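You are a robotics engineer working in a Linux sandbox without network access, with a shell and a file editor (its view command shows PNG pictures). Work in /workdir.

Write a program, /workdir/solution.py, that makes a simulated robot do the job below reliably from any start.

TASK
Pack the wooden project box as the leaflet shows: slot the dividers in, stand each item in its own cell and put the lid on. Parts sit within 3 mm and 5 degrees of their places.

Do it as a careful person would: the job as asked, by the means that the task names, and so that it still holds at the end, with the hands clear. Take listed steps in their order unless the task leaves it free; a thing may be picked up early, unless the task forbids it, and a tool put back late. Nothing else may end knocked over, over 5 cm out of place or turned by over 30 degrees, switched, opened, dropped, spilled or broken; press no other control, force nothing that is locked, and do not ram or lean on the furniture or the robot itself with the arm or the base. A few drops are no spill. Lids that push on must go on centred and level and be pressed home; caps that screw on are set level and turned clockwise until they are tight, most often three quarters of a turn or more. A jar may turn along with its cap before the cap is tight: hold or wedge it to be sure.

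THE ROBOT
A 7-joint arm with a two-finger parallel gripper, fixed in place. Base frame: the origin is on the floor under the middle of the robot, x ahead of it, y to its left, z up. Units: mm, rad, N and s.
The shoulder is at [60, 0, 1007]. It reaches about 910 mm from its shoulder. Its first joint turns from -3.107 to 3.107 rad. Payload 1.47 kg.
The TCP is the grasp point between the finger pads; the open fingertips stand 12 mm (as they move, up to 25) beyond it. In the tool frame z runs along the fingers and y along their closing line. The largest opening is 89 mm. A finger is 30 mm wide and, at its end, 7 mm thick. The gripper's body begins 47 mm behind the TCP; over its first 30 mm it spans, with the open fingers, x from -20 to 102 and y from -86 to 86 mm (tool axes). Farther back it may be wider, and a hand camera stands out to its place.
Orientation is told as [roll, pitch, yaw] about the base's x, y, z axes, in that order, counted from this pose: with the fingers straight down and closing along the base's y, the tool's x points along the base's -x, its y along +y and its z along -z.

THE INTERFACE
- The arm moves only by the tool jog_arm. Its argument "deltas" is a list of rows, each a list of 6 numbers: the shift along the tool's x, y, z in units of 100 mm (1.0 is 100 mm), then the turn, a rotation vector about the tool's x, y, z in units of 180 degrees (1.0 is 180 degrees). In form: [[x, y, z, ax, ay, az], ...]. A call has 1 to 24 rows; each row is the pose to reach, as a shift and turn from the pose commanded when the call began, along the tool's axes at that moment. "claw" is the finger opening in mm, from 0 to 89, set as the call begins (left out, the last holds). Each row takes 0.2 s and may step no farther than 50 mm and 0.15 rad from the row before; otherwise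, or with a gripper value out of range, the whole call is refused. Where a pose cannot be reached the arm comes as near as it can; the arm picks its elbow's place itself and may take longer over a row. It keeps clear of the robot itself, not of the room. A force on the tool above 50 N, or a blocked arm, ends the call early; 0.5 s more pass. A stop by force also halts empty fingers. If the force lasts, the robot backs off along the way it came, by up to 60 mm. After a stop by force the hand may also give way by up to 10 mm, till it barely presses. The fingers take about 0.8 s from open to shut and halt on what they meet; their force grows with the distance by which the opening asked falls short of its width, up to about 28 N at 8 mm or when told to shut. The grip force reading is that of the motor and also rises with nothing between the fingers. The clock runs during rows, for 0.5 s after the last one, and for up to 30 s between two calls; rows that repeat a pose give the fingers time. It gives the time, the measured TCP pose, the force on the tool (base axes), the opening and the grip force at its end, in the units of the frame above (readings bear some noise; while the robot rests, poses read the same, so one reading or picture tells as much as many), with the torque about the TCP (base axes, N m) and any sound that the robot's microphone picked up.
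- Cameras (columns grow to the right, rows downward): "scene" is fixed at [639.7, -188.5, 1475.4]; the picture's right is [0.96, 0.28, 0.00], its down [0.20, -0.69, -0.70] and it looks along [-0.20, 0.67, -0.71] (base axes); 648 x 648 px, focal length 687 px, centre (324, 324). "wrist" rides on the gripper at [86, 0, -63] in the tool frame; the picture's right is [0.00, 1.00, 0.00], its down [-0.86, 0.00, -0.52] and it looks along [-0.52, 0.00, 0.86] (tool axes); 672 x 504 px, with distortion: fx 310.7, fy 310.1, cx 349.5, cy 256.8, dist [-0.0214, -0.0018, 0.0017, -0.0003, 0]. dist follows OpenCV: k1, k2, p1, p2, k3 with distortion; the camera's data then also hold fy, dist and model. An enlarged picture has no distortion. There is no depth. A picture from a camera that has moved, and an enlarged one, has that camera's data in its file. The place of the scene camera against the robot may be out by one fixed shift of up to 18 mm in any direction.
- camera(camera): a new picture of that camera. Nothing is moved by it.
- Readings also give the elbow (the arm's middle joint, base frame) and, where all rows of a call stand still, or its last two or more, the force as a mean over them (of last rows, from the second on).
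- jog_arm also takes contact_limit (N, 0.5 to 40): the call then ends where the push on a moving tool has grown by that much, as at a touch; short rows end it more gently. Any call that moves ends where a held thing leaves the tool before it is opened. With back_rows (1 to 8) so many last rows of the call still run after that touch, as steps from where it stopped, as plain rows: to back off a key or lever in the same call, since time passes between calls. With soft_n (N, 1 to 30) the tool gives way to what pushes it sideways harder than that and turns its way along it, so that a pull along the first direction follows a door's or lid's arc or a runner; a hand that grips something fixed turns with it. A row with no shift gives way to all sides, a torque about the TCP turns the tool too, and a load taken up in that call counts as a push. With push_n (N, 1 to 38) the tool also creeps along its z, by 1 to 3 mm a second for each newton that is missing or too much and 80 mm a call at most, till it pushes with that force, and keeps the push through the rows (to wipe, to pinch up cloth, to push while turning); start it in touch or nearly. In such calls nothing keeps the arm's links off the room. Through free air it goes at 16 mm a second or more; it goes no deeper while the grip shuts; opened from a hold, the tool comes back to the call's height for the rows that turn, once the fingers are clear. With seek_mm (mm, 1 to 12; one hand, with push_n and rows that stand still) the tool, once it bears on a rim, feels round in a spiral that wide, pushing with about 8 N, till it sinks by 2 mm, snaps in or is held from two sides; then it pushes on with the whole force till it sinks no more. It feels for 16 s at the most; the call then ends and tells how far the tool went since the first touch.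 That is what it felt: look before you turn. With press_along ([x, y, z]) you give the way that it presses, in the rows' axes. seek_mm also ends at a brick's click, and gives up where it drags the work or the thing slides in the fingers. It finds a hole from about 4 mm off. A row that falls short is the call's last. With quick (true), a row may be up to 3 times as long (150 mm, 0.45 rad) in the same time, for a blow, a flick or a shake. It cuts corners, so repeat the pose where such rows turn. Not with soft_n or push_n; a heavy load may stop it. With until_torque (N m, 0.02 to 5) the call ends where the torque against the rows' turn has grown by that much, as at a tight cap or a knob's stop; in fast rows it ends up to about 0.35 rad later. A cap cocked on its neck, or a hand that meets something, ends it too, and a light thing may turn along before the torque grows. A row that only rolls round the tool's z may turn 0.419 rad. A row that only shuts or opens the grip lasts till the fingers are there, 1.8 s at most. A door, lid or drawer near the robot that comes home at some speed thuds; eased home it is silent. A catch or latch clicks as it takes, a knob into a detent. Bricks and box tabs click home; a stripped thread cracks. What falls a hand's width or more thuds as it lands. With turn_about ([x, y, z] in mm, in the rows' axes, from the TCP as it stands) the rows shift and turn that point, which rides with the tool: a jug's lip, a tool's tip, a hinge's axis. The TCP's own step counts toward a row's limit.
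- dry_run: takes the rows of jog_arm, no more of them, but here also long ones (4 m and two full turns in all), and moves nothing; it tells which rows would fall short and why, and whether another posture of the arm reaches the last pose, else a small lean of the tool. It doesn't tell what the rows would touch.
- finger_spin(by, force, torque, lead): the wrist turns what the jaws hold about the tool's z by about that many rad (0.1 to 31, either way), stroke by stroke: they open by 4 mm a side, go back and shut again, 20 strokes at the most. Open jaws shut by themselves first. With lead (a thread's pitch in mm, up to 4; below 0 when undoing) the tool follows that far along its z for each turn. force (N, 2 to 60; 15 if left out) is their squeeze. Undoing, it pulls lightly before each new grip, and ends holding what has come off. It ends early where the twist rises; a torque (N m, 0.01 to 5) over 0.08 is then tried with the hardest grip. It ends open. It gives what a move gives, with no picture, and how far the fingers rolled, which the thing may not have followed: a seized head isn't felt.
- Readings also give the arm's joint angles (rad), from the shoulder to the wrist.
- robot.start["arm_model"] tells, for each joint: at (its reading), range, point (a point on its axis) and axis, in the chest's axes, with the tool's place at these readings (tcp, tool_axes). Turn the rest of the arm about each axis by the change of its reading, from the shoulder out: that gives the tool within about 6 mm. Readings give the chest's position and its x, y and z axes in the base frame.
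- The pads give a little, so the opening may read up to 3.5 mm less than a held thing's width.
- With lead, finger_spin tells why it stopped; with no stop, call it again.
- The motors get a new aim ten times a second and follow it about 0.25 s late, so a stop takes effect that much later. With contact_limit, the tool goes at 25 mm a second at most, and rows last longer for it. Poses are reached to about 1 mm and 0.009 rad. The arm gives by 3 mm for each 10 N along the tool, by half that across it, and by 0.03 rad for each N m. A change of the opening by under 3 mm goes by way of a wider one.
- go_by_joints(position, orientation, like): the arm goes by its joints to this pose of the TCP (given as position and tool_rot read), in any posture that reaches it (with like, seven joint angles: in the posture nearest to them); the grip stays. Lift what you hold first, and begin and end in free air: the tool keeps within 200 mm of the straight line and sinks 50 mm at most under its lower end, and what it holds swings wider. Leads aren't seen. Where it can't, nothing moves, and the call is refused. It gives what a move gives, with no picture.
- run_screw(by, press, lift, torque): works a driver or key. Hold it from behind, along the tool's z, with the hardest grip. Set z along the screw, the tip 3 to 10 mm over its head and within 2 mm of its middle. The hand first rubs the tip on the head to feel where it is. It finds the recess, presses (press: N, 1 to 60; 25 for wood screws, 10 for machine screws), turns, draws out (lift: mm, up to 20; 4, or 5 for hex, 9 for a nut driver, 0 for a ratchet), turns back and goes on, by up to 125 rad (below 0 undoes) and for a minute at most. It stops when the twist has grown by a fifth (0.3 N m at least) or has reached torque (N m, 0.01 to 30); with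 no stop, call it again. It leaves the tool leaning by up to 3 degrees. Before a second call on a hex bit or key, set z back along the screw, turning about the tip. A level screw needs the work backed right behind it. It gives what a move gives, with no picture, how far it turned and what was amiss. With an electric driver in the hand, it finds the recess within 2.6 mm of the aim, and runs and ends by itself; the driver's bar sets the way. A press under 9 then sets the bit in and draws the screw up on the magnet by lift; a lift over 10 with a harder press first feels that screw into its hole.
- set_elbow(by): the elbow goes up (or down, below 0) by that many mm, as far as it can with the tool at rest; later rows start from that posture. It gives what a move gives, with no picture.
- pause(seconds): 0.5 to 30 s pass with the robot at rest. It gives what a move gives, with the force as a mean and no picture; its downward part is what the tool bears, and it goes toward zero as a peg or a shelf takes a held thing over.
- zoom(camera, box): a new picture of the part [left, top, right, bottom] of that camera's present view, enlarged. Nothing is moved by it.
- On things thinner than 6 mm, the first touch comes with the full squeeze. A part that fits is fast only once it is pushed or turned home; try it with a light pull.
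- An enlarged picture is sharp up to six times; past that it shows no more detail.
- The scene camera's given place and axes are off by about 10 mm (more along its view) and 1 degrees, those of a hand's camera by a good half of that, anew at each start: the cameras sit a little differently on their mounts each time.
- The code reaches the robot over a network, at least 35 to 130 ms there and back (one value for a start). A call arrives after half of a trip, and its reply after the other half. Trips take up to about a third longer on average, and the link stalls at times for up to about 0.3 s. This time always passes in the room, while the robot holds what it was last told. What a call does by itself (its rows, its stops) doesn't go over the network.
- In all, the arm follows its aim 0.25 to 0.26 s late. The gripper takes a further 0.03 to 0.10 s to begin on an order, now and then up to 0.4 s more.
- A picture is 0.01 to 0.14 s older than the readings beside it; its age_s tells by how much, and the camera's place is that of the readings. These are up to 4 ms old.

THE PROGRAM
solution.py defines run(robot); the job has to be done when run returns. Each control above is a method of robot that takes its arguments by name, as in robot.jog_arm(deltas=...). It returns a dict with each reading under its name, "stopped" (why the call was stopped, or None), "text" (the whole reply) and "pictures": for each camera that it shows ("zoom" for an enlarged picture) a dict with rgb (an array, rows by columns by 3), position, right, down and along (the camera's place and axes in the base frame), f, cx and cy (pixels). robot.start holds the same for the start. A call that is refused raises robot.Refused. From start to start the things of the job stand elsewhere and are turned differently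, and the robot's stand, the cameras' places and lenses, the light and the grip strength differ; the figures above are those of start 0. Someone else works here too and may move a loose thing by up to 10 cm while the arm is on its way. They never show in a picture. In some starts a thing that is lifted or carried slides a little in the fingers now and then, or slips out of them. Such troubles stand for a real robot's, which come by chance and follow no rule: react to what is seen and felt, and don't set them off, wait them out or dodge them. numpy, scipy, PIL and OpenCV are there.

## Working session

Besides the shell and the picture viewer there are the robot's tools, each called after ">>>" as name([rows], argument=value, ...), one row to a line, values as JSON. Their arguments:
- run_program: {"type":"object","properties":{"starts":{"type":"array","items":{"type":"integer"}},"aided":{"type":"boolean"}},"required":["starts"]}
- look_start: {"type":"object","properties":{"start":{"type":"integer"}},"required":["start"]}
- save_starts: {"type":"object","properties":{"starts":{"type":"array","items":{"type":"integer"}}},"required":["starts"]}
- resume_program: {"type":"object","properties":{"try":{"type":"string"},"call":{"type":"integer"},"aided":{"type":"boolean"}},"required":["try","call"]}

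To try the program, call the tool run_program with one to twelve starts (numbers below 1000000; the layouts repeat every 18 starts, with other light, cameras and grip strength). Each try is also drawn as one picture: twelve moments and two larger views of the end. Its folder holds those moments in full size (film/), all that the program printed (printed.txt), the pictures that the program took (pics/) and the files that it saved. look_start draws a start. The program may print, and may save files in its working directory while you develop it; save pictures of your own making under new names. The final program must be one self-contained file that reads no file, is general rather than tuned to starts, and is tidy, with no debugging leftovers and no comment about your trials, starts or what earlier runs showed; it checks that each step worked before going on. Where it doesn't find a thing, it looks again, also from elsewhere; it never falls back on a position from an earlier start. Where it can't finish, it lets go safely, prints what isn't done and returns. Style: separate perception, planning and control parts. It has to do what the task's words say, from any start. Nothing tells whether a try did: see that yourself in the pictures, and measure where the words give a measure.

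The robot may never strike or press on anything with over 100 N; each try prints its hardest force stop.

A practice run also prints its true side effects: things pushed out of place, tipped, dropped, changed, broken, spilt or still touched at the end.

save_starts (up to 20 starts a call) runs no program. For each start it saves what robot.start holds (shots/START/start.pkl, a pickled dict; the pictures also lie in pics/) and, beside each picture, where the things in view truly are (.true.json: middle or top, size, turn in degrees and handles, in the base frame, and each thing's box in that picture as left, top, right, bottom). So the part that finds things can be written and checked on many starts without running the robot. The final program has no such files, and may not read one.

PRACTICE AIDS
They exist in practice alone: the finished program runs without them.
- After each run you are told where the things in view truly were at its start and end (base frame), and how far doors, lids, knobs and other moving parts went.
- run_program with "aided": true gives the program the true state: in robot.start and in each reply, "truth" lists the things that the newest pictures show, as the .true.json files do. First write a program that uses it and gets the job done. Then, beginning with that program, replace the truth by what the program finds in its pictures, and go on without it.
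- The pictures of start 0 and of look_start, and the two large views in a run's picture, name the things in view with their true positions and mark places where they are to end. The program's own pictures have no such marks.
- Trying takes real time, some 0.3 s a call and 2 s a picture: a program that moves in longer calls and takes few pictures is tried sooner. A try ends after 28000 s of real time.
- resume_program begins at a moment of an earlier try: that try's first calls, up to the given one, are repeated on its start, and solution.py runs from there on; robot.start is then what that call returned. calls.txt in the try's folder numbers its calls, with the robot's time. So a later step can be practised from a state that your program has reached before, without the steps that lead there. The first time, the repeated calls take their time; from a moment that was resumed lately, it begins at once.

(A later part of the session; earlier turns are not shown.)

```bash
cd /workdir && cat src/20_see.py
```

```text
# ----------------------------------------------------------------------------------------
# Perception: search pictures for a shape, then fit its edges
# ----------------------------------------------------------------------------------------

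OPPONENT = np.float32([[0.33, 0.34, 0.33], [1, -1, 0], [0.35, 0.35, -0.7]])
DIRECTIONS = 12
BOARD_COLOUR = np.float32([185, 150, 95])

# Brightness, redness and yellowness of each paint in light that gives the board its colour
# above, and by how much each of the three varies.
PAINTS = {
    "red": ((4.40, 0.75, 0.37), (0.28, 0.18, 0.08)),
    "orange": ((4.75, 0.48, 0.63), (0.27, 0.07, 0.11)),
    "blue": ((4.46, -0.09, -0.26), (0.27, 0.11, 0.15)),
    "black": ((4.12, 0.09, 0.15), (0.27, 0.06, 0.10)),
    "cream": ((5.02, 0.15, 0.28), (0.22, 0.025, 0.035)),
    "green": ((4.21, -0.42, 0.23), (0.27, 0.15, 0.07)),
    "purple": ((4.37, 0.40, -0.14), (0.25, 0.09, 0.08)),
    "teal": ((4.44, -0.64, -0.13), (0.25, 0.18, 0.08)),
    "yellow": ((4.75, 0.28, 0.77), (0.33, 0.05, 0.11)),
    "brass": ((4.88, 0.24, 0.64), (0.38, 0.06, 0.09)),
    "steel": ((5.19, 0.04, 0.12), (0.25, 0.04, 0.06)),
    "rosewood": ((4.15, 0.36, 0.36), (0.22, 0.09, 0.08)),
    "beech": ((5.10, 0.20, 0.35), (0.22, 0.04, 0.05)),
    "maple": ((4.78, 0.21, 0.37), (0.30, 0.05, 0.06)),
    "walnut": ((4.19, 0.37, 0.46), (0.28, 0.05, 0.06)),
    "paper": ((5.30, 0.06, 0.15), (0.20, 0.04, 0.05)),
}


def tones(rgb, black):
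    """Logarithmic brightness, redness and yellowness."""
    return cv2.transform(cv2.log(rgb.astype(np.float32) + black), OPPONENT)


def sample(image, pixels, interpolation=cv2.INTER_LINEAR):
    return cv2.remap(image, pixels.astype(np.float32), None, interpolation)


def thinned(rows, count):
    return rows[np.linspace(0, len(rows) - 1, count).astype(int)] if len(rows) > count else rows


class Camera:
    """What is learnt of a camera: how it is off its told place, and its colour balance."""

    def __init__(self, shift, angle):
        self.spread = np.repeat([shift, angle], 3)
        self.error = np.zeros(6)
        self.gain = np.ones(3, np.float32)

    @property
    def offset(self):
        return frame(self.error[:3], turn(self.error[3:]))


class View:
    """One picture, with the hand that may block parts of it."""

    def __init__(self, picture, camera, hand):
        self.rgb, self.camera, self.hand = np.asarray(picture["rgb"], np.uint8), camera, hand
        self.f, self.centre = picture["f"], np.array([picture["cx"], picture["cy"]]) - 0.5
        self.size = np.array(self.rgb.shape[1::-1])
        axes = np.array([picture["right"], picture["down"], picture["along"]]).T
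        self.told = frame(picture["position"], Rotation.from_matrix(axes).as_matrix())
        self.tones = cv2.GaussianBlur(tones(self.rgb, 60), (0, 0), 0.8)
        self.maps = {}

    @property
    def pose(self):
        return self.told @ self.camera.offset

    @property
    def eye(self):
        return to_world(self.told, self.camera.error[:3])

    def project(self, points):
        local = to_local(self.pose, points)
        return local[..., :2] / np.maximum(local[..., 2:], 1) * self.f + self.centre

    def unblocked(self, points, blockers):
        seen = np.ones(len(points), bool)
        for thing in blockers:
            seen[seen] = ~thing.hides(self.eye, points[seen], 0.7)
        return seen

    def shows(self, points, blockers=()):
        """Which points lie in the picture, hidden neither by the hand nor by the blockers."""
        pixels = self.project(points)
        inside = ((pixels > 5) & (pixels < self.size - 6)).all(-1)
        return inside & self.unblocked(points, (self.hand, *blockers))

    def edges_of(self, thing, visible):
        """Points, tangents, brighter sides and apparent lengths of the thing's visible edges."""
        rows = thing.shape.edges(to_local(thing.pose, self.eye))
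        points = to_world(thing.pose, rows[:, :3])
        seen = visible(points)
        points, rows, rotation = points[seen], rows[seen], thing.pose[:3, :3]
        tangents = rows[:, 3:6] @ rotation.T
        lengths = np.linalg.norm(np.cross(unit(points - self.eye), tangents), axis=1)
        return points, tangents, rows[:, 6:9] @ rotation.T, lengths

    def free(self):
        """1 for each pixel that the hand leaves free."""
        mask = np.ones(self.rgb.shape[:2], np.uint8)
        for low, high in self.hand.shape.blocks:
            corners = self.project(to_world(self.hand.pose, lattice(*zip(low - 1, high + 1))))
            cv2.fillConvexPoly(mask, cv2.convexHull(np.int32(np.clip(corners, -1e4, 1e4))), 0)
        return mask

    def edge_map(self, slack):
        """For each direction, one under the other: is such an edge within slack pixels?"""
        if slack not in self.maps:
            gx, gy = (cv2.Sobel(self.tones, cv2.CV_32F, *d, scale=1 / 8) for d in ((1, 0), (0, 1)))
            xx, xy, yy = (cv2.transform(g, np.ones((1, 3))) for g in (gx * gx, gx * gy, gy * gy))
            energy = xx + yy + 1e-9
            strength = energy / (cv2.dilate(energy, np.ones((3, 3))) + 0.014 ** 2)
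            disc = cv2.getStructuringElement(cv2.MORPH_ELLIPSE, (2 * slack + 1,) * 2)
            layers = []
            for angle in np.arange(DIRECTIONS) * np.pi / DIRECTIONS:
                c, s = float(np.cos(angle)), float(np.sin(angle))
                across = (s * s * xx - 2 * c * s * xy + c * c * yy) / energy
                layer = 1 + 254 * strength * cv2.pow(across, 6)
                layers.append(cv2.dilate(layer.astype(np.uint8), disc) * self.free)
            self.maps[slack] = np.vstack(layers)
        return self.maps[slack]

    def paint_map(self, paint):
        """How like the paint each pixel is."""
        if paint not in self.maps:
            mean, spread = np.float32(PAINTS[paint])
            off = (tones(cv2.blur(self.rgb, (3, 3)) * self.camera.gain, 20) - mean) / spread
            likeness = 1 / (1 + (cv2.transform(off * off, np.ones((1, 3))) / 8) ** 2)
            self.maps[paint] = (1 + 254 * likeness).astype(np.uint8) * self.free
        return self.maps[paint]

    def tally(self, image, points, weights, shifts, layers=0):
        """For each shift of the points: the weighted sum of a map, and the weight in the picture."""
        pose = self.pose
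        a, b = np.float32(to_local(pose, points)), np.float32(shifts @ pose[:3, :3])
        scale = np.float32(self.f) / np.maximum(a[:, 2, None] + b[:, 2], 1)
        u, v = ((a[:, i, None] + b[:, i]) * scale + np.float32(self.centre[i]) for i in (0, 1))
        u[(v < 0) | (v > self.size[1] - 1)] = -1
        v += np.float32(np.reshape(layers, (-1, 1)) * self.size[1])
        values = cv2.remap(image, u, v, cv2.INTER_NEAREST)
        return np.array([np.float32(weights) @ values / 255, np.float32(weights) @ (values > 0)])


def likeness(thing, views, shifts, slack, blockers=()):
    """How well the thing's edges and paints match the views (0 to 1), for each shift of it."""
    edges, paints = np.zeros((2, len(shifts))), {}
    for view in views:
        points, tangents, _, lengths = view.edges_of(thing, lambda p: view.unblocked(p, blockers))
        if len(points) < 8:
            continue
        keep = thinned(np.arange(len(points)), 90)
        share = min(1.0, len(points) / 50)
        points, tangents, lengths = points[keep], tangents[keep], lengths[keep]
        du, dv = (view.project(points + tangents) - view.project(points)).T
        layers = np.round(np.arctan2(dv, du) / np.pi * DIRECTIONS) % DIRECTIONS
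        pixels = max(1, round(slack * view.f / (view.eye[2] - thing.pose[2, 3])))
        edges += view.tally(view.edge_map(pixels), points, share * lengths / lengths.sum(),
                            shifts, layers)
        for paint, spots in thing.shape.patches(to_local(thing.pose, view.eye)).items():
            spots = to_world(thing.pose, thinned(spots, 24))
            if len(spots):
                paints[paint] = paints.get(paint, 0) + view.tally(
                    view.paint_map(paint), spots, view.unblocked(spots, blockers), shifts)
    score = edges[0] / (edges[1] + 0.1)
    for matched, seen in paints.values():
        score *= ((matched + 0.5) / (seen + 2)) ** (0.7 / np.sqrt(len(paints)))
    return score


def search(shape, rotations, views, centre, span, step, blockers=(), count=3):
    """The best few (score, thing) with one of the rotations, within span of a level centre."""
    offsets = np.arange(-span, span + step / 2, step)
    shifts, found = lattice(offsets, offsets, [0]), []
    for rotation in rotations:
        thing = Thing(shape, frame(centre - rotation @ shape.middle, rotation))
        score = likeness(thing, views, shifts, 0.5 * step, blockers)
        found.append((score.max(), Thing(shape, shifted(thing.pose, shifts[score.argmax()]))))
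    return best(found, count)


def best(scored, count):
    return sorted(scored, key=lambda entry: -entry[0])[:count]


def match_edges(view, thing, reach, blockers):
    """Looks across each edge of the thing for the picture's edge, up to reach mm away."""
    points, tangents, bright, lengths = view.edges_of(thing, lambda p: view.shows(p, blockers))
    if not len(points):
        return points, points, lengths, lengths, lengths
    rays = points - view.eye
    normals = unit(np.cross(rays, tangents))
    pixel = np.linalg.norm(rays, axis=1)[:, None] / view.f
    spread = np.linspace(-1, 1, 41)
    offsets = spread * np.maximum(reach, 1.5 * pixel)
    ahead, behind = (sum(sample(view.tones, view.project(
        (points + along * tangents)[:, None] + normals[:, None] * (offsets + side * pixel)[..., None]),
        cv2.INTER_CUBIC) for along in (-0.5, 0.5)) / 2 for side in (1, -1))
    sign = np.sign((normals * bright).sum(1))[:, None]
    contrast = np.where(sign != 0, sign * (ahead - behind)[..., 0],
                        np.linalg.norm(ahead - behind, axis=-1))
    peak = (contrast * np.exp(-0.5 * spread ** 2 * (reach > 1))).argmax(1)
    found = (abs(spread[peak]) < 1) & (contrast.max(1) > 0.025)
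    return points, normals, offsets[np.arange(len(peak)), peak], lengths * found, lengths


def freedom(shift, rotation=(0, 0, 0), axes=np.eye(3)):
    """The motions that a fit may use, each as large as it is likely to be."""
    return np.kron(np.eye(2), axes) * np.r_[shift, rotation]


def fit(thing, views, motions, reaches=(4, 2, 1, 0.7), blockers=(), calibrate=None):
    """Moves the thing till its edges lie on those in the views; may calibrate a camera too.

    Returns the thing at its new pose and the share of its edges that were found there.
    """
    moved, share = np.zeros(6), 0.0
    for reach in reaches:
        middle, rows = thing.middle, []
        for view in views:
            points, normals, offsets, weights, lengths = match_edges(view, thing, reach, blockers)
            own = np.c_[normals, np.cross(points - middle, normals)] @ motions
            axes = view.pose[:3, :3]
            mount = -np.c_[normals @ axes, np.cross(points - view.eye, normals) @ axes]
            rows.append(np.c_[own, mount * view.camera.spread * (view.camera is calibrate),
                              offsets, weights, lengths])
        rows = np.vstack(rows)
        slopes, (offsets, weights, lengths) = rows[:, :12], rows[:, 12:].T
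        so_far = np.r_[moved, calibrate.error / calibrate.spread if calibrate else np.zeros(6)]
        change = np.zeros(12)
        for scale in np.geomspace(reach, max(reach / 4, 0.2), 8):
            trust = weights / (scale ** 2 + (slopes @ change - offsets) ** 2) / 4
            change = np.linalg.solve(slopes.T @ (slopes * trust[:, None]) + np.eye(12),
                                     slopes.T @ (trust * offsets) - so_far)
        moved += change[:6]
        twist = motions @ change[:6]
        thing = Thing(thing.shape, frame(middle + twist[:3], turn(twist[3:]))
                      @ shifted(thing.pose, -middle))
        if calibrate:
            calibrate.error = calibrate.error + change[6:] * calibrate.spread
        share = weights[abs(slopes @ change - offsets) < 0.7 * reach].sum() / (lengths.sum() + 3)
    return thing, share


def yawed(rotation, angles):
    return [turn(angle * EZ) @ rotation for angle in angles]


def snap(thing, views, span, motions, angles=(0,), blockers=()):
    """A fine search within span of the thing's pose, then a fit."""
    _, thing = search(thing.shape, yawed(thing.pose[:3, :3], angles), views, thing.middle,
                      span, 1.5, blockers)[0]
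    return fit(thing, views, motions, (2.5, 2, 1.2, 0.8), blockers)


def calibrate(camera, views, box, blockers=()):
    """Finds the box's pose and the camera's error that explain all the views together."""
    corners = lattice(*zip(BOX.low, BOX.high))
    sightings = []
    for view in views:
        ray = unit(box.middle - view.eye)
        tries = [snap(Thing(BOX, shifted(box.pose, depth * ray)), [view], 36,
                      freedom([10] * 3, [0.015] * 3), (-0.025, 0, 0.025), blockers)
                 for depth in (-8, 0, 8)]
        seen, share = max(tries, key=lambda entry: entry[1])
        sightings.append((view, view.project(to_world(seen.pose, corners)), share ** 2))

    def box_pose(x):
        return frame(box.pose[:3, 3] + 20 * x[6:9], turn(0.05 * x[9] * EZ) @ box.pose[:3, :3])

    def misfit(x):
        camera.error = x[:6] * camera.spread
        points = to_world(box_pose(x), corners)
        return np.concatenate([x] + [weight * (view.project(points) - pixels).ravel()
                                     for view, pixels, weight in sightings])

    x = least_squares(misfit, np.zeros(10), loss="soft_l1").x
    camera.error = x[:6] * camera.spread
    return fit(Thing(BOX, box_pose(x)), views, freedom([5] * 3, (0, 0, 0.02)),
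               (3, 2, 1.2, 0.8, 0.8), blockers, camera)


def find_flat(shape, views, centre, span, blockers=()):
    """Candidates for a level, twofold symmetric shape at any turn within span of centre."""
    rough = search(shape, yawed(np.eye(3), np.arange(0, np.pi, 0.05)), views, centre, span, 5,
                   blockers, 6)
    return best([search(shape, yawed(thing.pose[:3, :3], np.linspace(-0.04, 0.04, 7)), views,
                        thing.middle, 9, 1.5, blockers)[0] for _, thing in rough], 6)


def rise(shape, rotation):
    """How high a shape's middle is over its lowest point."""
    return ((shape.middle - shape.skin) @ rotation[2]).max()


def lying(shape):
    """The rotation of a round item that lies on its side, its top toward x."""
    return min((turn(np.radians(tip) * EY) for tip in range(80, 101)),
               key=lambda rotation: rise(shape, rotation))


def quality(thing, views, blockers=()):
    return likeness(thing, views, np.zeros((1, 3)), 1.0, blockers)[0]


SURE = 0.42
ON_THE_FLOOR = freedom((3, 3, 0.3), (0, 0, 0.03))
ANY_MOTION = freedom((3, 3, 3), (0.08, 0.08, 0.08))


def fit_in_hand(thing, views, tool):
    """The (quality, thing) of a held thing, which may have slid or swung between the pads."""
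    steps = np.arange(-15, 16, 1.5)
    shifts = lattice(steps, [0], steps) @ tool[:3, :3].T
    score = likeness(thing, views, shifts, 1.0) * (1 - np.linalg.norm(shifts, axis=1) / 60)
    thing, _ = fit(Thing(thing.shape, shifted(thing.pose, shifts[score.argmax()])), views,
                   freedom((2, 0.3, 2), (0.005, 0.04, 0.02), tool[:3, :3]), (3, 2, 1, 0.7))
    return quality(thing, views), thing


class Scene:
    """What is known of the things on the table."""

    def __init__(self):
        self.things = {}

    def __getitem__(self, name):
        return self.things[name]

    def others(self, *names):
        return [thing for name, thing in self.things.items() if name not in names]

    def blockers(self, name, point):
        """The things near the point that could hide the named one."""
        return [thing for thing in self.others(name, "board", "table", "lid", "leaflet")
                if np.linalg.norm(thing.middle - point) < thing.shape.radius + 70]

    def place_of(self, name):
        return self["box"].pose @ PARTS[name][1]

    def in_box(self, point):
        return (abs(to_local(self["box"].pose, point)[:2]) < BOX_INNER[:2]).all()

    def floor_at(self, point):
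        """The height of the table, board or box floor under the point."""
        if self.in_box(point):
            return self["box"].pose[2, 3] + BOX_FLOOR
        board = self["board"].pose
        return board[2, 3] + BOARD_THICKNESS * (abs(to_local(board, point)[:2]) < BOARD_HALF).all()

    def balance(self, camera, views):
        """Sets the camera's colour balance by the board round the box."""
        ring = to_world(self["box"].pose, lattice(range(-300, 161, 12), range(-200, 121, 12), [0]))
        colours = [view.rgb[tuple(view.project(ring[view.shows(ring, [self["box"]])])
                                  .astype(int).T[::-1])] for view in views]
        camera.gain = BOARD_COLOUR / np.float32(np.median(np.vstack(colours), axis=0) + 1)

    def find_furniture(self, views):
        """Finds the board under the box and the leaflet behind it."""
        box = self["box"].pose
        _, board = search(BOARD, [box[:3, :3]], views, box[:3, 3] - BOARD.middle, 240, 4)[0]
        self.things["board"], _ = snap(board, views, 6, freedom((3, 3, 0)))
        self.things["table"] = Thing(TABLE, self["board"].pose)
        leaning = box[:3, :3] @ turn(-LEAFLET_LEAN * EX)
        behind = to_world(box, 2 * BOX_OUTER * EY) + leaning @ LEAFLET.middle
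        _, self.things["leaflet"] = search(LEAFLET, [leaning], views, behind, 160, 4)[0]

    def find_rack(self, views):
        box = self["box"].pose
        found = [search(RACK, yawed(box[:3, :3], np.arange(4) * QUARTER), views,
                        to_world(box, spot + RACK.middle), 110, 3)[0]
                 for spot in lattice(range(-300, 301, 150), range(-150, 151, 150), [0])]
        rack, _ = snap(best(found, 1)[0][1], views, 9, ON_THE_FLOOR, np.linspace(-0.1, 0.1, 9))
        if quality(rack, views) > 0.8 * SURE:
            self.things["rack"] = Thing(EMPTY_RACK, rack.pose)
            for slot, (name, shape, _) in enumerate(DIVIDERS):
                self.things[name] = Thing(shape, rack.pose @ frame(rack_slot(slot)))

    def sweep(self, shape, rotations, views, height):
        """The best (score, thing) in each square of the table, its middle at a height over it."""
        board, found = self["board"], []
        grid = board.middle + lattice(range(-600, 601, 100), range(-600, 601, 100), [height])
        for spot in grid[(abs(to_local(board.pose, grid)[:, :2]) < BOARD_HALF + 140).all(1)]:
            corners = spot + lattice((-50, 0, 50), (-50, 0, 50), [0])
            seeing = [view for view in views if view.shows(corners).any()]
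            for floor in {self.floor_at(corner) for corner in corners} if seeing else ():
                found += search(shape, rotations, seeing, np.r_[spot[:2], floor + height], 51, 3,
                                count=1)
        return found

    def guesses(self, name, views):
        """Yields groups of rough poses for a part, the likelier ways of resting first."""
        shape = PARTS[name][0]
        if shape is LID:
            knobs = self.sweep(LID.knob, [np.eye(3)], views, LID.knob.middle[2])
            yield [find_flat(LID, views, knob.pose[:3, 3] + LID.middle, 5)[0]
                   for _, knob in best(knobs, 6)]
        elif shape.is_round:
            yield self.sweep(shape, [np.eye(3)], views, shape.middle[2])
            yield self.sweep(shape, yawed(lying(shape), np.arange(16) * np.pi / 8), views,
                             rise(shape, lying(shape)))

    def rested(self, thing):
        """The thing in its nearest way of resting on the floor under it."""
        shape, rotation = thing.shape, thing.pose[:3, :3]
        ups = [EZ, -EZ, EY, -EY]
        if shape.is_round:
            tip = lying(shape)[2]
            ups = [EZ, -EZ, abs(tip[0]) * level(bearing(rotation[2])) + tip[2] * EZ]
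        rotation = turn_between(rotation @ max(ups, key=lambda up: up @ rotation[2]), EZ) @ rotation
        middle = thing.middle
        floor = self.place_of("lid")[2, 3] if shape is LID and self.in_box(middle) else self.floor_at(middle)
        middle[2] = floor + rise(shape, rotation)
        return Thing(shape, frame(middle - rotation @ shape.middle, rotation))

    def overlap(self, name, thing):
        """How deep the thing would reach into the other things."""
        return -clearance(thinned(thing.skin, 200), self.others(name, "leaflet"), 0)

    def refine(self, name, thing, views, span):
        """The (quality, thing) after fitting it to the views, within span of its pose."""
        blockers = self.blockers(name, thing.middle)
        angles = np.linspace(-1, 1, 5) * 8 / thing.shape.radius
        _, thing = search(thing.shape, yawed(thing.pose[:3, :3], (0,) if thing.stands else angles),
                          views, thing.middle, span, 1.5, blockers)[0]
        loose, _ = fit(thing, views, ANY_MOTION, (2.5, 2, 2, 1.2, 0.8), blockers)
        resting, _ = fit(self.rested(thing), views, ON_THE_FLOOR, (2.5, 2, 1.2, 0.8), blockers)
        tries = [(quality(resting, views, blockers), self.rested(resting)),
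                 (0.85 * quality(loose, views, blockers), loose)]
        LOG("   refine", name, [(round(float(q), 2), WHERE(self, t)) for q, t in tries])  #D
        return best([(score * (self.overlap(name, thing) < 4), thing) for score, thing in tries], 1)[0]

    def find(self, name, views):
        """Searches the views for a part; tells whether it is there."""
        found = [(0, None)]
        for guesses in self.guesses(name, views):
            guesses = [guess for guess in best(guesses, 12) if self.overlap(name, guess[1]) < 8]
            found = best(found + [self.refine(name, thing, views, 3) for score, thing in guesses[:4]
                                  if score > max(0.7 * guesses[0][0], 0.5 * SURE)], 1)
            if found[0][0] > 1.15 * SURE:
                break
        score, thing = found[0]
        LOG("find", name, score, thing and WHERE(self, thing))  #D
        if score > 0.85 * SURE:
            self.things[name] = thing
        return score > 0.85 * SURE

    def misplacement(self, name):
        """The distance and the angle of a part from its place."""
        thing, place = self[name], self.place_of(name)
        skew = 0 if thing.shape.is_round else wrap(bearing(thing.pose[:, 0]) - bearing(place[:, 0]), np.pi)
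        return (np.linalg.norm(thing.middle - to_world(place, thing.shape.middle)),
                np.hypot(skew, lean(thing.pose)))

    def packed(self, name):
        return name in self.things and np.less(self.misplacement(name), (2.0, np.radians(3.5))).all()
```

```bash
cd /workdir && cat src/30_plan.py src/40_arm.py
```

```text
# ----------------------------------------------------------------------------------------
# Planning: reach, clearance, routes, viewpoints and grasps
# ----------------------------------------------------------------------------------------

TOOL_AT_REST = np.diag([-1.0, 1.0, -1.0])
CAMERA_ON_TOOL = frame((86, 0, -63), [[0, -0.8557, -0.5175], [1, 0, 0], [0, -0.5175, 0.8557]])
HOVER = 85.0


def fingers_down(heading):
    """The tool's rotation with the fingers down and the camera's side toward the heading."""
    return turn((heading + np.pi) * EZ) @ TOOL_AT_REST


def tilt_and_heading(pose):
    tilt = turn_between(-EZ, pose[:3, 2])
    return turn_vector(tilt), bearing(tilt.T @ pose[:3, 0])


def way_out(pose):
    """The steepest way along which the fingers can leave what lies between them."""
    return unit(EZ - pose[2, 1] * pose[:3, 1])


class Kinematics:
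    """The arm with its elbow up, from the robot's own model."""

    def __init__(self, start):
        model, chest = start["arm_model"], np.array(start["chest position"])
        self.at, self.limits = np.array(model["at"]), np.array(model["range"])
        self.axes, self.points = unit(np.array(model["axis"])), model["point"] + chest
        self.tcp, self.tool = model["tcp"] + chest, np.array(model["tool_axes"]).T
        self.shoulder = self.points[1]

    def azimuth(self, point):
        return bearing(point - self.shoulder)

    def twist(self, pose):
        """How far the camera's side is turned from facing outward."""
        return wrap(tilt_and_heading(pose)[1] - self.azimuth(pose[:3, 3]))

    def forward(self, joints):
        """Positions, rotations and Jacobians of the tool for rows of joint angles."""
        rotation, shift = np.tile(np.eye(3), (len(joints), 1, 1)), 0.0
        axes, points = [], []
        for axis, point, angle in zip(self.axes, self.points, (joints - self.at).T):
            axes.append(rotation @ axis)
            points.append(rotation @ point + shift)
            rotation = rotation @ Rotation.from_rotvec(np.outer(angle, axis)).as_matrix()
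            shift = points[-1] - rotation @ point
        tcp = rotation @ self.tcp + shift
        jacobian = np.concatenate([np.cross(axes, tcp - points), 250 * np.array(axes)], -1)
        return tcp, rotation @ self.tool, jacobian.transpose(1, 2, 0)

    def solve(self, poses):
        """Joint angles for the poses, and which of them are within easy reach."""
        poses = np.array(poses)
        joints = np.array([(self.azimuth(pose[:3, 3]), 0.3, 0, 1.5, 0, 1.2, -self.twist(pose))
                           for pose in poses])
        for _ in range(16):
            tcp, rotation, jacobian = self.forward(joints)
            error = np.c_[poses[:, :3, 3] - tcp,
                          250 * turn_vector(poses[:, :3, :3] @ rotation.transpose(0, 2, 1))]
            jacobian[:, :, 2] = 0
            across = jacobian.transpose(0, 2, 1)
            step = np.linalg.solve(across @ jacobian + 50 * np.eye(7), across @ error[..., None])
            joints += step[..., 0] / np.maximum(1, abs(step).max(1) / 0.4)
        inside = ((joints > self.limits[:, 0] + 0.2) & (joints < self.limits[:, 1] - 0.2)).all(1)
        supple = (joints[:, 3] > 0.7) & (abs(joints[:, 4]) < 1.7) & (joints[:, 5] > 0.25)
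        return joints, inside & supple & (abs(error).max(1) < 1)


@dataclasses.dataclass
class Grip:
    """A way to hold a shape: the tool's pose in the shape's frame and the width held."""

    tool: np.ndarray
    width: float
    cost: float


@dataclasses.dataclass
class Stance:
    """The tool's pose at a thing, and how far the fingers may open there."""

    tool: np.ndarray
    opening: float
    cost: float


@dataclasses.dataclass
class Transfer:
    grip: Grip
    pick: Stance
    place: Stance

    @property
    def cost(self):
        return self.grip.cost + self.pick.cost + self.place.cost

    @property
    def target(self):
        return self.place.tool @ inverse(self.grip.tool)


@functools.lru_cache(maxsize=None)
def round_grips(shape):
    """Grips across a round shape, pitched about the closing line, the best first."""
    grips, heights = [], np.arange(shape.z[0] + 0.5, shape.height)
    for pitch, sink, depth in itertools.product(np.radians(range(-180, 180, 10)),
                                                (8, 12, 18, 27, 36), (9, 4)):
        rotation = turn(pitch * EY) @ fingers_down(0)
        tool = frame((shape.height - sink) * EZ - (25 - depth) * rotation[:, 2], rotation)
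        x, _, z = to_local(tool, np.outer(heights, EZ)).T
        touched = shape.radius_at(heights[(abs(x) < 15) & (z > -15) & (z < 24.5)])
        contact = (touched > touched.max(initial=0) - 0.4).sum()
        if contact >= 4 and (depth == 9 or abs(np.sin(pitch)) > 0.6):
            cost = 0.5 * abs(pitch) + 0.06 * max(0, 18 - contact) + 0.12 * (9 - depth) + sink / 500
            grips.append(Grip(tool, 2 * touched.max(), cost))
    return sorted(grips, key=lambda grip: grip.cost)


class Planner:
    def __init__(self, kinematics, scene):
        self.arm, self.scene = kinematics, scene

    def outward(self, point):
        return level(self.arm.azimuth(point))

    def swing(self, start, end):
        """The change of heading between two poses that keeps the camera from facing the robot."""
        return (wrap(self.arm.azimuth(end[:3, 3]) - self.arm.azimuth(start[:3, 3]))
                + self.arm.twist(end) - self.arm.twist(start))

    def extent(self, start, end):
        """The length and the turn of the way between two poses."""
        tilt = np.linalg.norm(tilt_and_heading(end)[0] - tilt_and_heading(start)[0])
        return gap(start, end)[0], abs(self.swing(start, end)) + tilt

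    def between(self, start, end, shares):
        """Poses at these shares of the straight way between two."""
        (tilt0, heading0), (tilt1, _) = tilt_and_heading(start), tilt_and_heading(end)
        swing = self.swing(start, end)
        return [frame(start[:3, 3] + share * (end[:3, 3] - start[:3, 3]),
                      turn(tilt0 + share * (tilt1 - tilt0)) @ fingers_down(heading0 + share * swing))
                for share in shares]

    def route(self, start, end, points, obstacles):
        """Waypoints that keep the points, which ride on the tool, clear of the obstacles."""
        def room(pose):
            return clearance(to_world(pose, points), obstacles)

        def raised(pose, height):
            lift = max(0, height - pose[2, 3])
            ways = [shifted(pose, lift * (EZ - pull * self.outward(pose[:3, 3])))
                    for pull in (0, 0.2, 0.4, 0.7)]
            return ways[self.arm.solve(ways)[1].argmax()]

        wanted, routes = min(20, room(start) - 1, room(end) - 1), []
        for height in min(start[2, 3], end[2, 3]) + np.array([0, 25, 50, 90, 140, 200, 280]):
            stops = [start, raised(start, height), raised(end, height), end]
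            poses = [start]
            for a, b in zip(stops, stops[1:]):
                count = int(np.ceil(gap(a, b)[0] / 20 + gap(a, b)[1] / 0.2))
                poses += self.between(a, b, np.linspace(0, 1, count + 1)[1:])
            least = min(map(room, poses))
            routes.append((least, stops[1:]))
            if least >= wanted:
                break
        least, stops = best(routes, 1)[0]
        if least < min(wanted, 4):
            raise Trouble("no clear way for the hand")
        return stops

    def viewpoint(self, target, distance, heading, slant=ANY):
        """A tool pose whose camera looks down at the target, from toward the slant if it can."""
        poses = []
        for more, back in sorted(itertools.product((0, 40, 80, 140), np.arange(0, 1.3, 0.15)),
                                 key=lambda change: change[0] / 100 + change[1]):
            toward = unit(EZ + slant - back * self.outward(target))
            rotation = fingers_down(heading)
            rotation = turn_between(rotation @ CAMERA_ON_TOOL[:3, 2], -toward) @ rotation
            poses.append(frame(target + (distance + more) * toward
                               - rotation @ CAMERA_ON_TOOL[:3, 3], rotation))
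        hand = hand_shape(89, True).skin
        for pose in itertools.compress(poses, self.arm.solve(poses)[1]):
            if clearance(to_world(pose, hand), self.scene.others()) > 22:
                return pose
        return None

    def stance(self, tools, width, spares, obstacles, least, limit=np.inf):
        """The best of the tool poses that is in reach and has room, if it costs under limit."""
        tools = [tool for tool in tools if tool[2, 2] < -0.3 and abs(tool[2, 1]) < 0.5]
        costs = [1.5 * np.arccos(min(1, -tool[2, 2])) ** 2 + 4 * tool[2, 1] ** 2
                 + 0.08 * self.arm.twist(tool) ** 2 for tool in tools]
        if min(costs, default=np.inf) >= limit:
            return None
        reached = self.arm.solve(tools + [shifted(tool, HOVER * EZ) for tool in tools])[1]
        reached = reached.reshape(2, -1).all(0)
        chosen = None
        for i, spare in itertools.product(np.argsort(costs), spares):
            cost = costs[i] + 0.03 * (spares[0] - spare)
            if not reached[i] or cost >= limit:
                continue
            hand = to_world(tools[i], hand_shape(round(width + spare), True).skin)
            room = clearance(hand, obstacles, 8)
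            if room > least:
                rest = [to_world(tools[i], hand_shape(round(width)).skin)]
                rest += [hand + step * way_out(tools[i]) for step in (12, 30, 60)]
                room = clearance(np.vstack(rest), obstacles, room)
            cost += 0.015 * (8 - room) ** 2
            if room > least and cost < limit:
                chosen, limit = Stance(tools[i], width + spare, cost), cost
        return chosen

    def transfer(self, name, grips, targets, spins):
        """The best way to carry a part to one of the targets; it looks the same under the spins."""
        thing, obstacles = self.scene[name], self.scene.others(name)
        spins = [frame(rotation=turn(angle * EZ)) for angle in spins]
        cramped = self.scene.in_box(thing.middle)
        chosen, limit = None, np.inf
        for grip in grips:
            pick = self.stance([thing.pose @ spin @ grip.tool for spin in spins], grip.width,
                               (12, 7, 4) if cramped else (18, 11), obstacles,
                               -0.8 if cramped else 1.5, limit - grip.cost)
            for target in targets if pick else ():
                place = self.stance([target @ spin @ grip.tool for spin in spins], grip.width,
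                                    (10, 6, 3), obstacles,
                                    -0.5 if self.scene.in_box(target[:3, 3]) else 3,
                                    limit - grip.cost - pick.cost)
                if place:
                    chosen = Transfer(grip, pick, place)
                    limit = chosen.cost
        return chosen

    def free_spots(self, name, count=5):
        """Places on the board within easy reach, the roomiest first."""
        board = self.scene["board"]
        grid = lattice(*(np.arange(-half, half, 12) for half in BOARD_HALF), [BOARD_THICKNESS])
        spots = to_world(board.pose, grid)
        room = np.min([thing.distance(spots + 8 * EZ)
                       for thing in self.scene.others(name, "board", "table")]
                      + [(BOARD_HALF - abs(grid[:, :2])).min(1)], axis=0)
        reach = np.linalg.norm((spots - self.arm.shoulder)[:, :2], axis=1)
        merit = np.minimum(room, 90) - 0.5 * np.maximum(abs(reach - 530) - 100, 0) - reach / 100
        merit[room < 32] = -np.inf
        chosen = []
        while len(chosen) < count and merit.max() > 0:
            chosen.append(spots[merit.argmax()])
            merit[np.linalg.norm(spots - chosen[-1], axis=1) < 50] = -np.inf
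        return chosen

    def item_move(self, name):
        """The next move of an item: into its cell, else upright to a free spot, else laid there."""
        thing = self.scene[name]
        shape, spins = thing.shape, np.radians(range(0, 360, 10))
        grips, spots = round_grips(shape), self.free_spots(name)
        straight = [grip for grip in grips if grip.tool[2, 2] < -0.97]
        laid = [frame(spot + rise(shape, rotation) * EZ - rotation @ shape.middle, rotation)
                for spot in spots[:2]
                for rotation in yawed(lying(shape), self.arm.azimuth(spot) + np.array([2, 3, 4, 5, 6]) * np.pi / 4)]
        return (self.transfer(name, straight, [self.scene.place_of(name)], spins)
                or self.transfer(name, grips, [frame(spot) for spot in spots], spins)
                or self.transfer(name, grips, laid, spins))

    def divider_move(self, name):
        tool = frame((0, 0, DIVIDER_HEIGHT - 21 + fingertip(3)), fingers_down(0))
        return self.transfer(name, [Grip(tool, 2 * DIVIDER_HALF, 0)],
                             [self.scene.place_of(name)], (0, np.pi))

    def lid_move(self):
        grips = [Grip(frame(rotation=turn(spin * EZ)) @ grip.tool, grip.width, grip.cost)
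                 for grip in round_grips(LID.knob) if grip.tool[2, 2] < -0.6
                 and to_world(grip.tool, hand_shape(23).skin)[:, 2].min() > LID.plate[1][2] + 1
                 for spin in np.radians(range(0, 180, 15))]
        return self.transfer("lid", grips, [self.scene.place_of("lid")], (0, np.pi))

    def next_move(self, name):
        shape = PARTS[name][0]
        move = (self.lid_move() if shape is LID else
                self.item_move(name) if shape.is_round else self.divider_move(name))
        if move is None:
            raise Trouble("the hand cannot get at it")
        return move


# ----------------------------------------------------------------------------------------
# Control: the arm and its cameras
# ----------------------------------------------------------------------------------------

class Dropped(Trouble):
    """The fingers have lost what they held."""


class Arm:
    """Moves the tool, and keeps track of the pose last commanded and the pose measured."""

    def __init__(self, robot):
        self.robot = robot
        self.cameras = {"wrist": Camera(5, 0.01), "scene": Camera(18, 0.02)}
        self.held_width = None
        self.note(robot.start)
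        self.aim = self.pose

    def note(self, reply):
        rotation = Rotation.from_euler("xyz", reply["tool_rot"]).as_matrix() @ TOOL_AT_REST
        self.pose = frame(reply["position"], rotation)
        self.opening, self.joints = reply["opening"], np.array(reply["joint angles"])
        self.force = np.array(reply.get("mean force", reply["force"]))

    def follow(self, poses, **options):
        """Runs through the poses, one to a row; tells whether it got to the last."""
        for first in range(0, len(poses), 24):
            part = poses[first:first + 24]
            steps = [inverse(self.aim) @ pose for pose in part]
            rows = [np.r_[step[:3, 3] / 100, turn_vector(step[:3, :3]) / np.pi].tolist()
                    for step in steps]
            reply = self.robot.jog_arm(deltas=rows, **options)
            self.note(reply)
            options.pop("claw", None)
            cut_short = bool(reply["stopped"]) or "out of reach" in reply["text"]
            self.aim = self.nearest([self.aim] + part) if cut_short else part[-1]
            if cut_short and gap(self.aim, self.pose)[0] > 2:
                self.aim = self.pose
            LOG("   jog", reply["time_s"], len(rows), options, self.pose[:3, 3].round(1), "err", (self.pose - self.aim)[:3, 3].round(1), (1000 * turn_vector(self.pose[:3, :3] @ self.aim[:3, :3].T)).round(), "F", self.force, reply["torque"], "w", self.opening, reply["grasp_force"], "q", self.joints[2:6].round(1), reply["stopped"] or "", reply["text"].split("chest axes")[1].partition("\n")[2].replace("\n", " ")[:0 if reply["stopped"] else 200], reply.get("sound", ""))  #D
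            if cut_short:
                return False
        return True

    def nearest(self, poses):
        """The pose on the way through the poses that is nearest to the measured one."""
        way = [pose for a, b in zip(poses, poses[1:]) for pose in straight(a, b, 0.2, 0.004)]
        return min([poses[0]] + way, key=lambda pose: np.linalg.norm(
            (pose - self.pose)[:3] * (40, 40, 40, 1)))

    def glide(self, goal, **options):
        """A straight move through free air that starts and ends softly."""
        distance, angle = gap(self.aim, goal)
        return self.follow([blend(self.aim, goal, share) for share in eased(distance, angle)],
                           **options)

    def feel(self, goal, limit, step=4.5):
        """A straight move that ends at a touch; tells whether it got there without one."""
        return self.follow(straight(self.aim, goal, step), contact_limit=limit)

    def settle(self, goal):
        """Tries aims round the goal till the measured pose is over it, as the joints allow."""
        for _ in range(6):
            off = (goal - self.pose)[:3, 3] * (1, 1, 0)
            if np.linalg.norm(off) < 0.8:
                break
            self.follow([shifted(self.aim, 0.6 * off)] * 2)

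    def fingers(self, opening):
        self.follow([self.aim] * 3, claw=float(np.clip(opening, 0, 89)))

    def go_by_joints(self, pose, like):
        angles = Rotation.from_matrix(pose[:3, :3] @ TOOL_AT_REST).as_euler("xyz")
        reply = self.robot.go_by_joints(position=pose[:3, 3].tolist(),
                                        orientation=angles.tolist(), like=like.tolist())
        self.note(reply)
        self.aim = self.pose if reply["stopped"] else pose

    def raise_elbow(self):
        if abs(self.joints[2]) > 0.4:
            LOG("elbow before", self.joints)  #D
            self.note(self.robot.set_elbow(by=200))
            LOG("elbow after", self.joints, (self.pose - self.aim)[:3, 3])  #D

    def view(self, camera, picture):
        return View(picture, self.cameras[camera], Thing(hand_shape(round(self.opening)), self.pose))

    def picture(self, camera, points=None):
        """A picture without distortion, enlarged to the points if any are given."""
        lens = self.robot.start["pictures"][camera]
        size = np.array(np.shape(lens["rgb"])[1::-1])
        low, high = np.zeros(2), size
        if points is not None:
            pose = self.pose @ CAMERA_ON_TOOL if camera == "wrist" else self.view(camera, lens).told
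            local = to_local(pose @ self.cameras[camera].offset, points)
            pixels = local[:, :2] / np.maximum(local[:, 2:], 1) * lens["f"] + (lens["cx"], lens["cy"])
            pixels = np.clip(pixels, 0, size)
            half = size / 2 * np.clip((np.ptp(pixels, axis=0) / size).max(), 0.2, 1)
            centre = np.clip((pixels.min(0) + pixels.max(0)) / 2, half, size - half)
            low, high = centre - half, centre + half
        reply = self.robot.zoom(camera=camera, box=[int(round(v)) for v in (*low, *high)])
        return self.view(camera, reply["pictures"]["zoom"])
```

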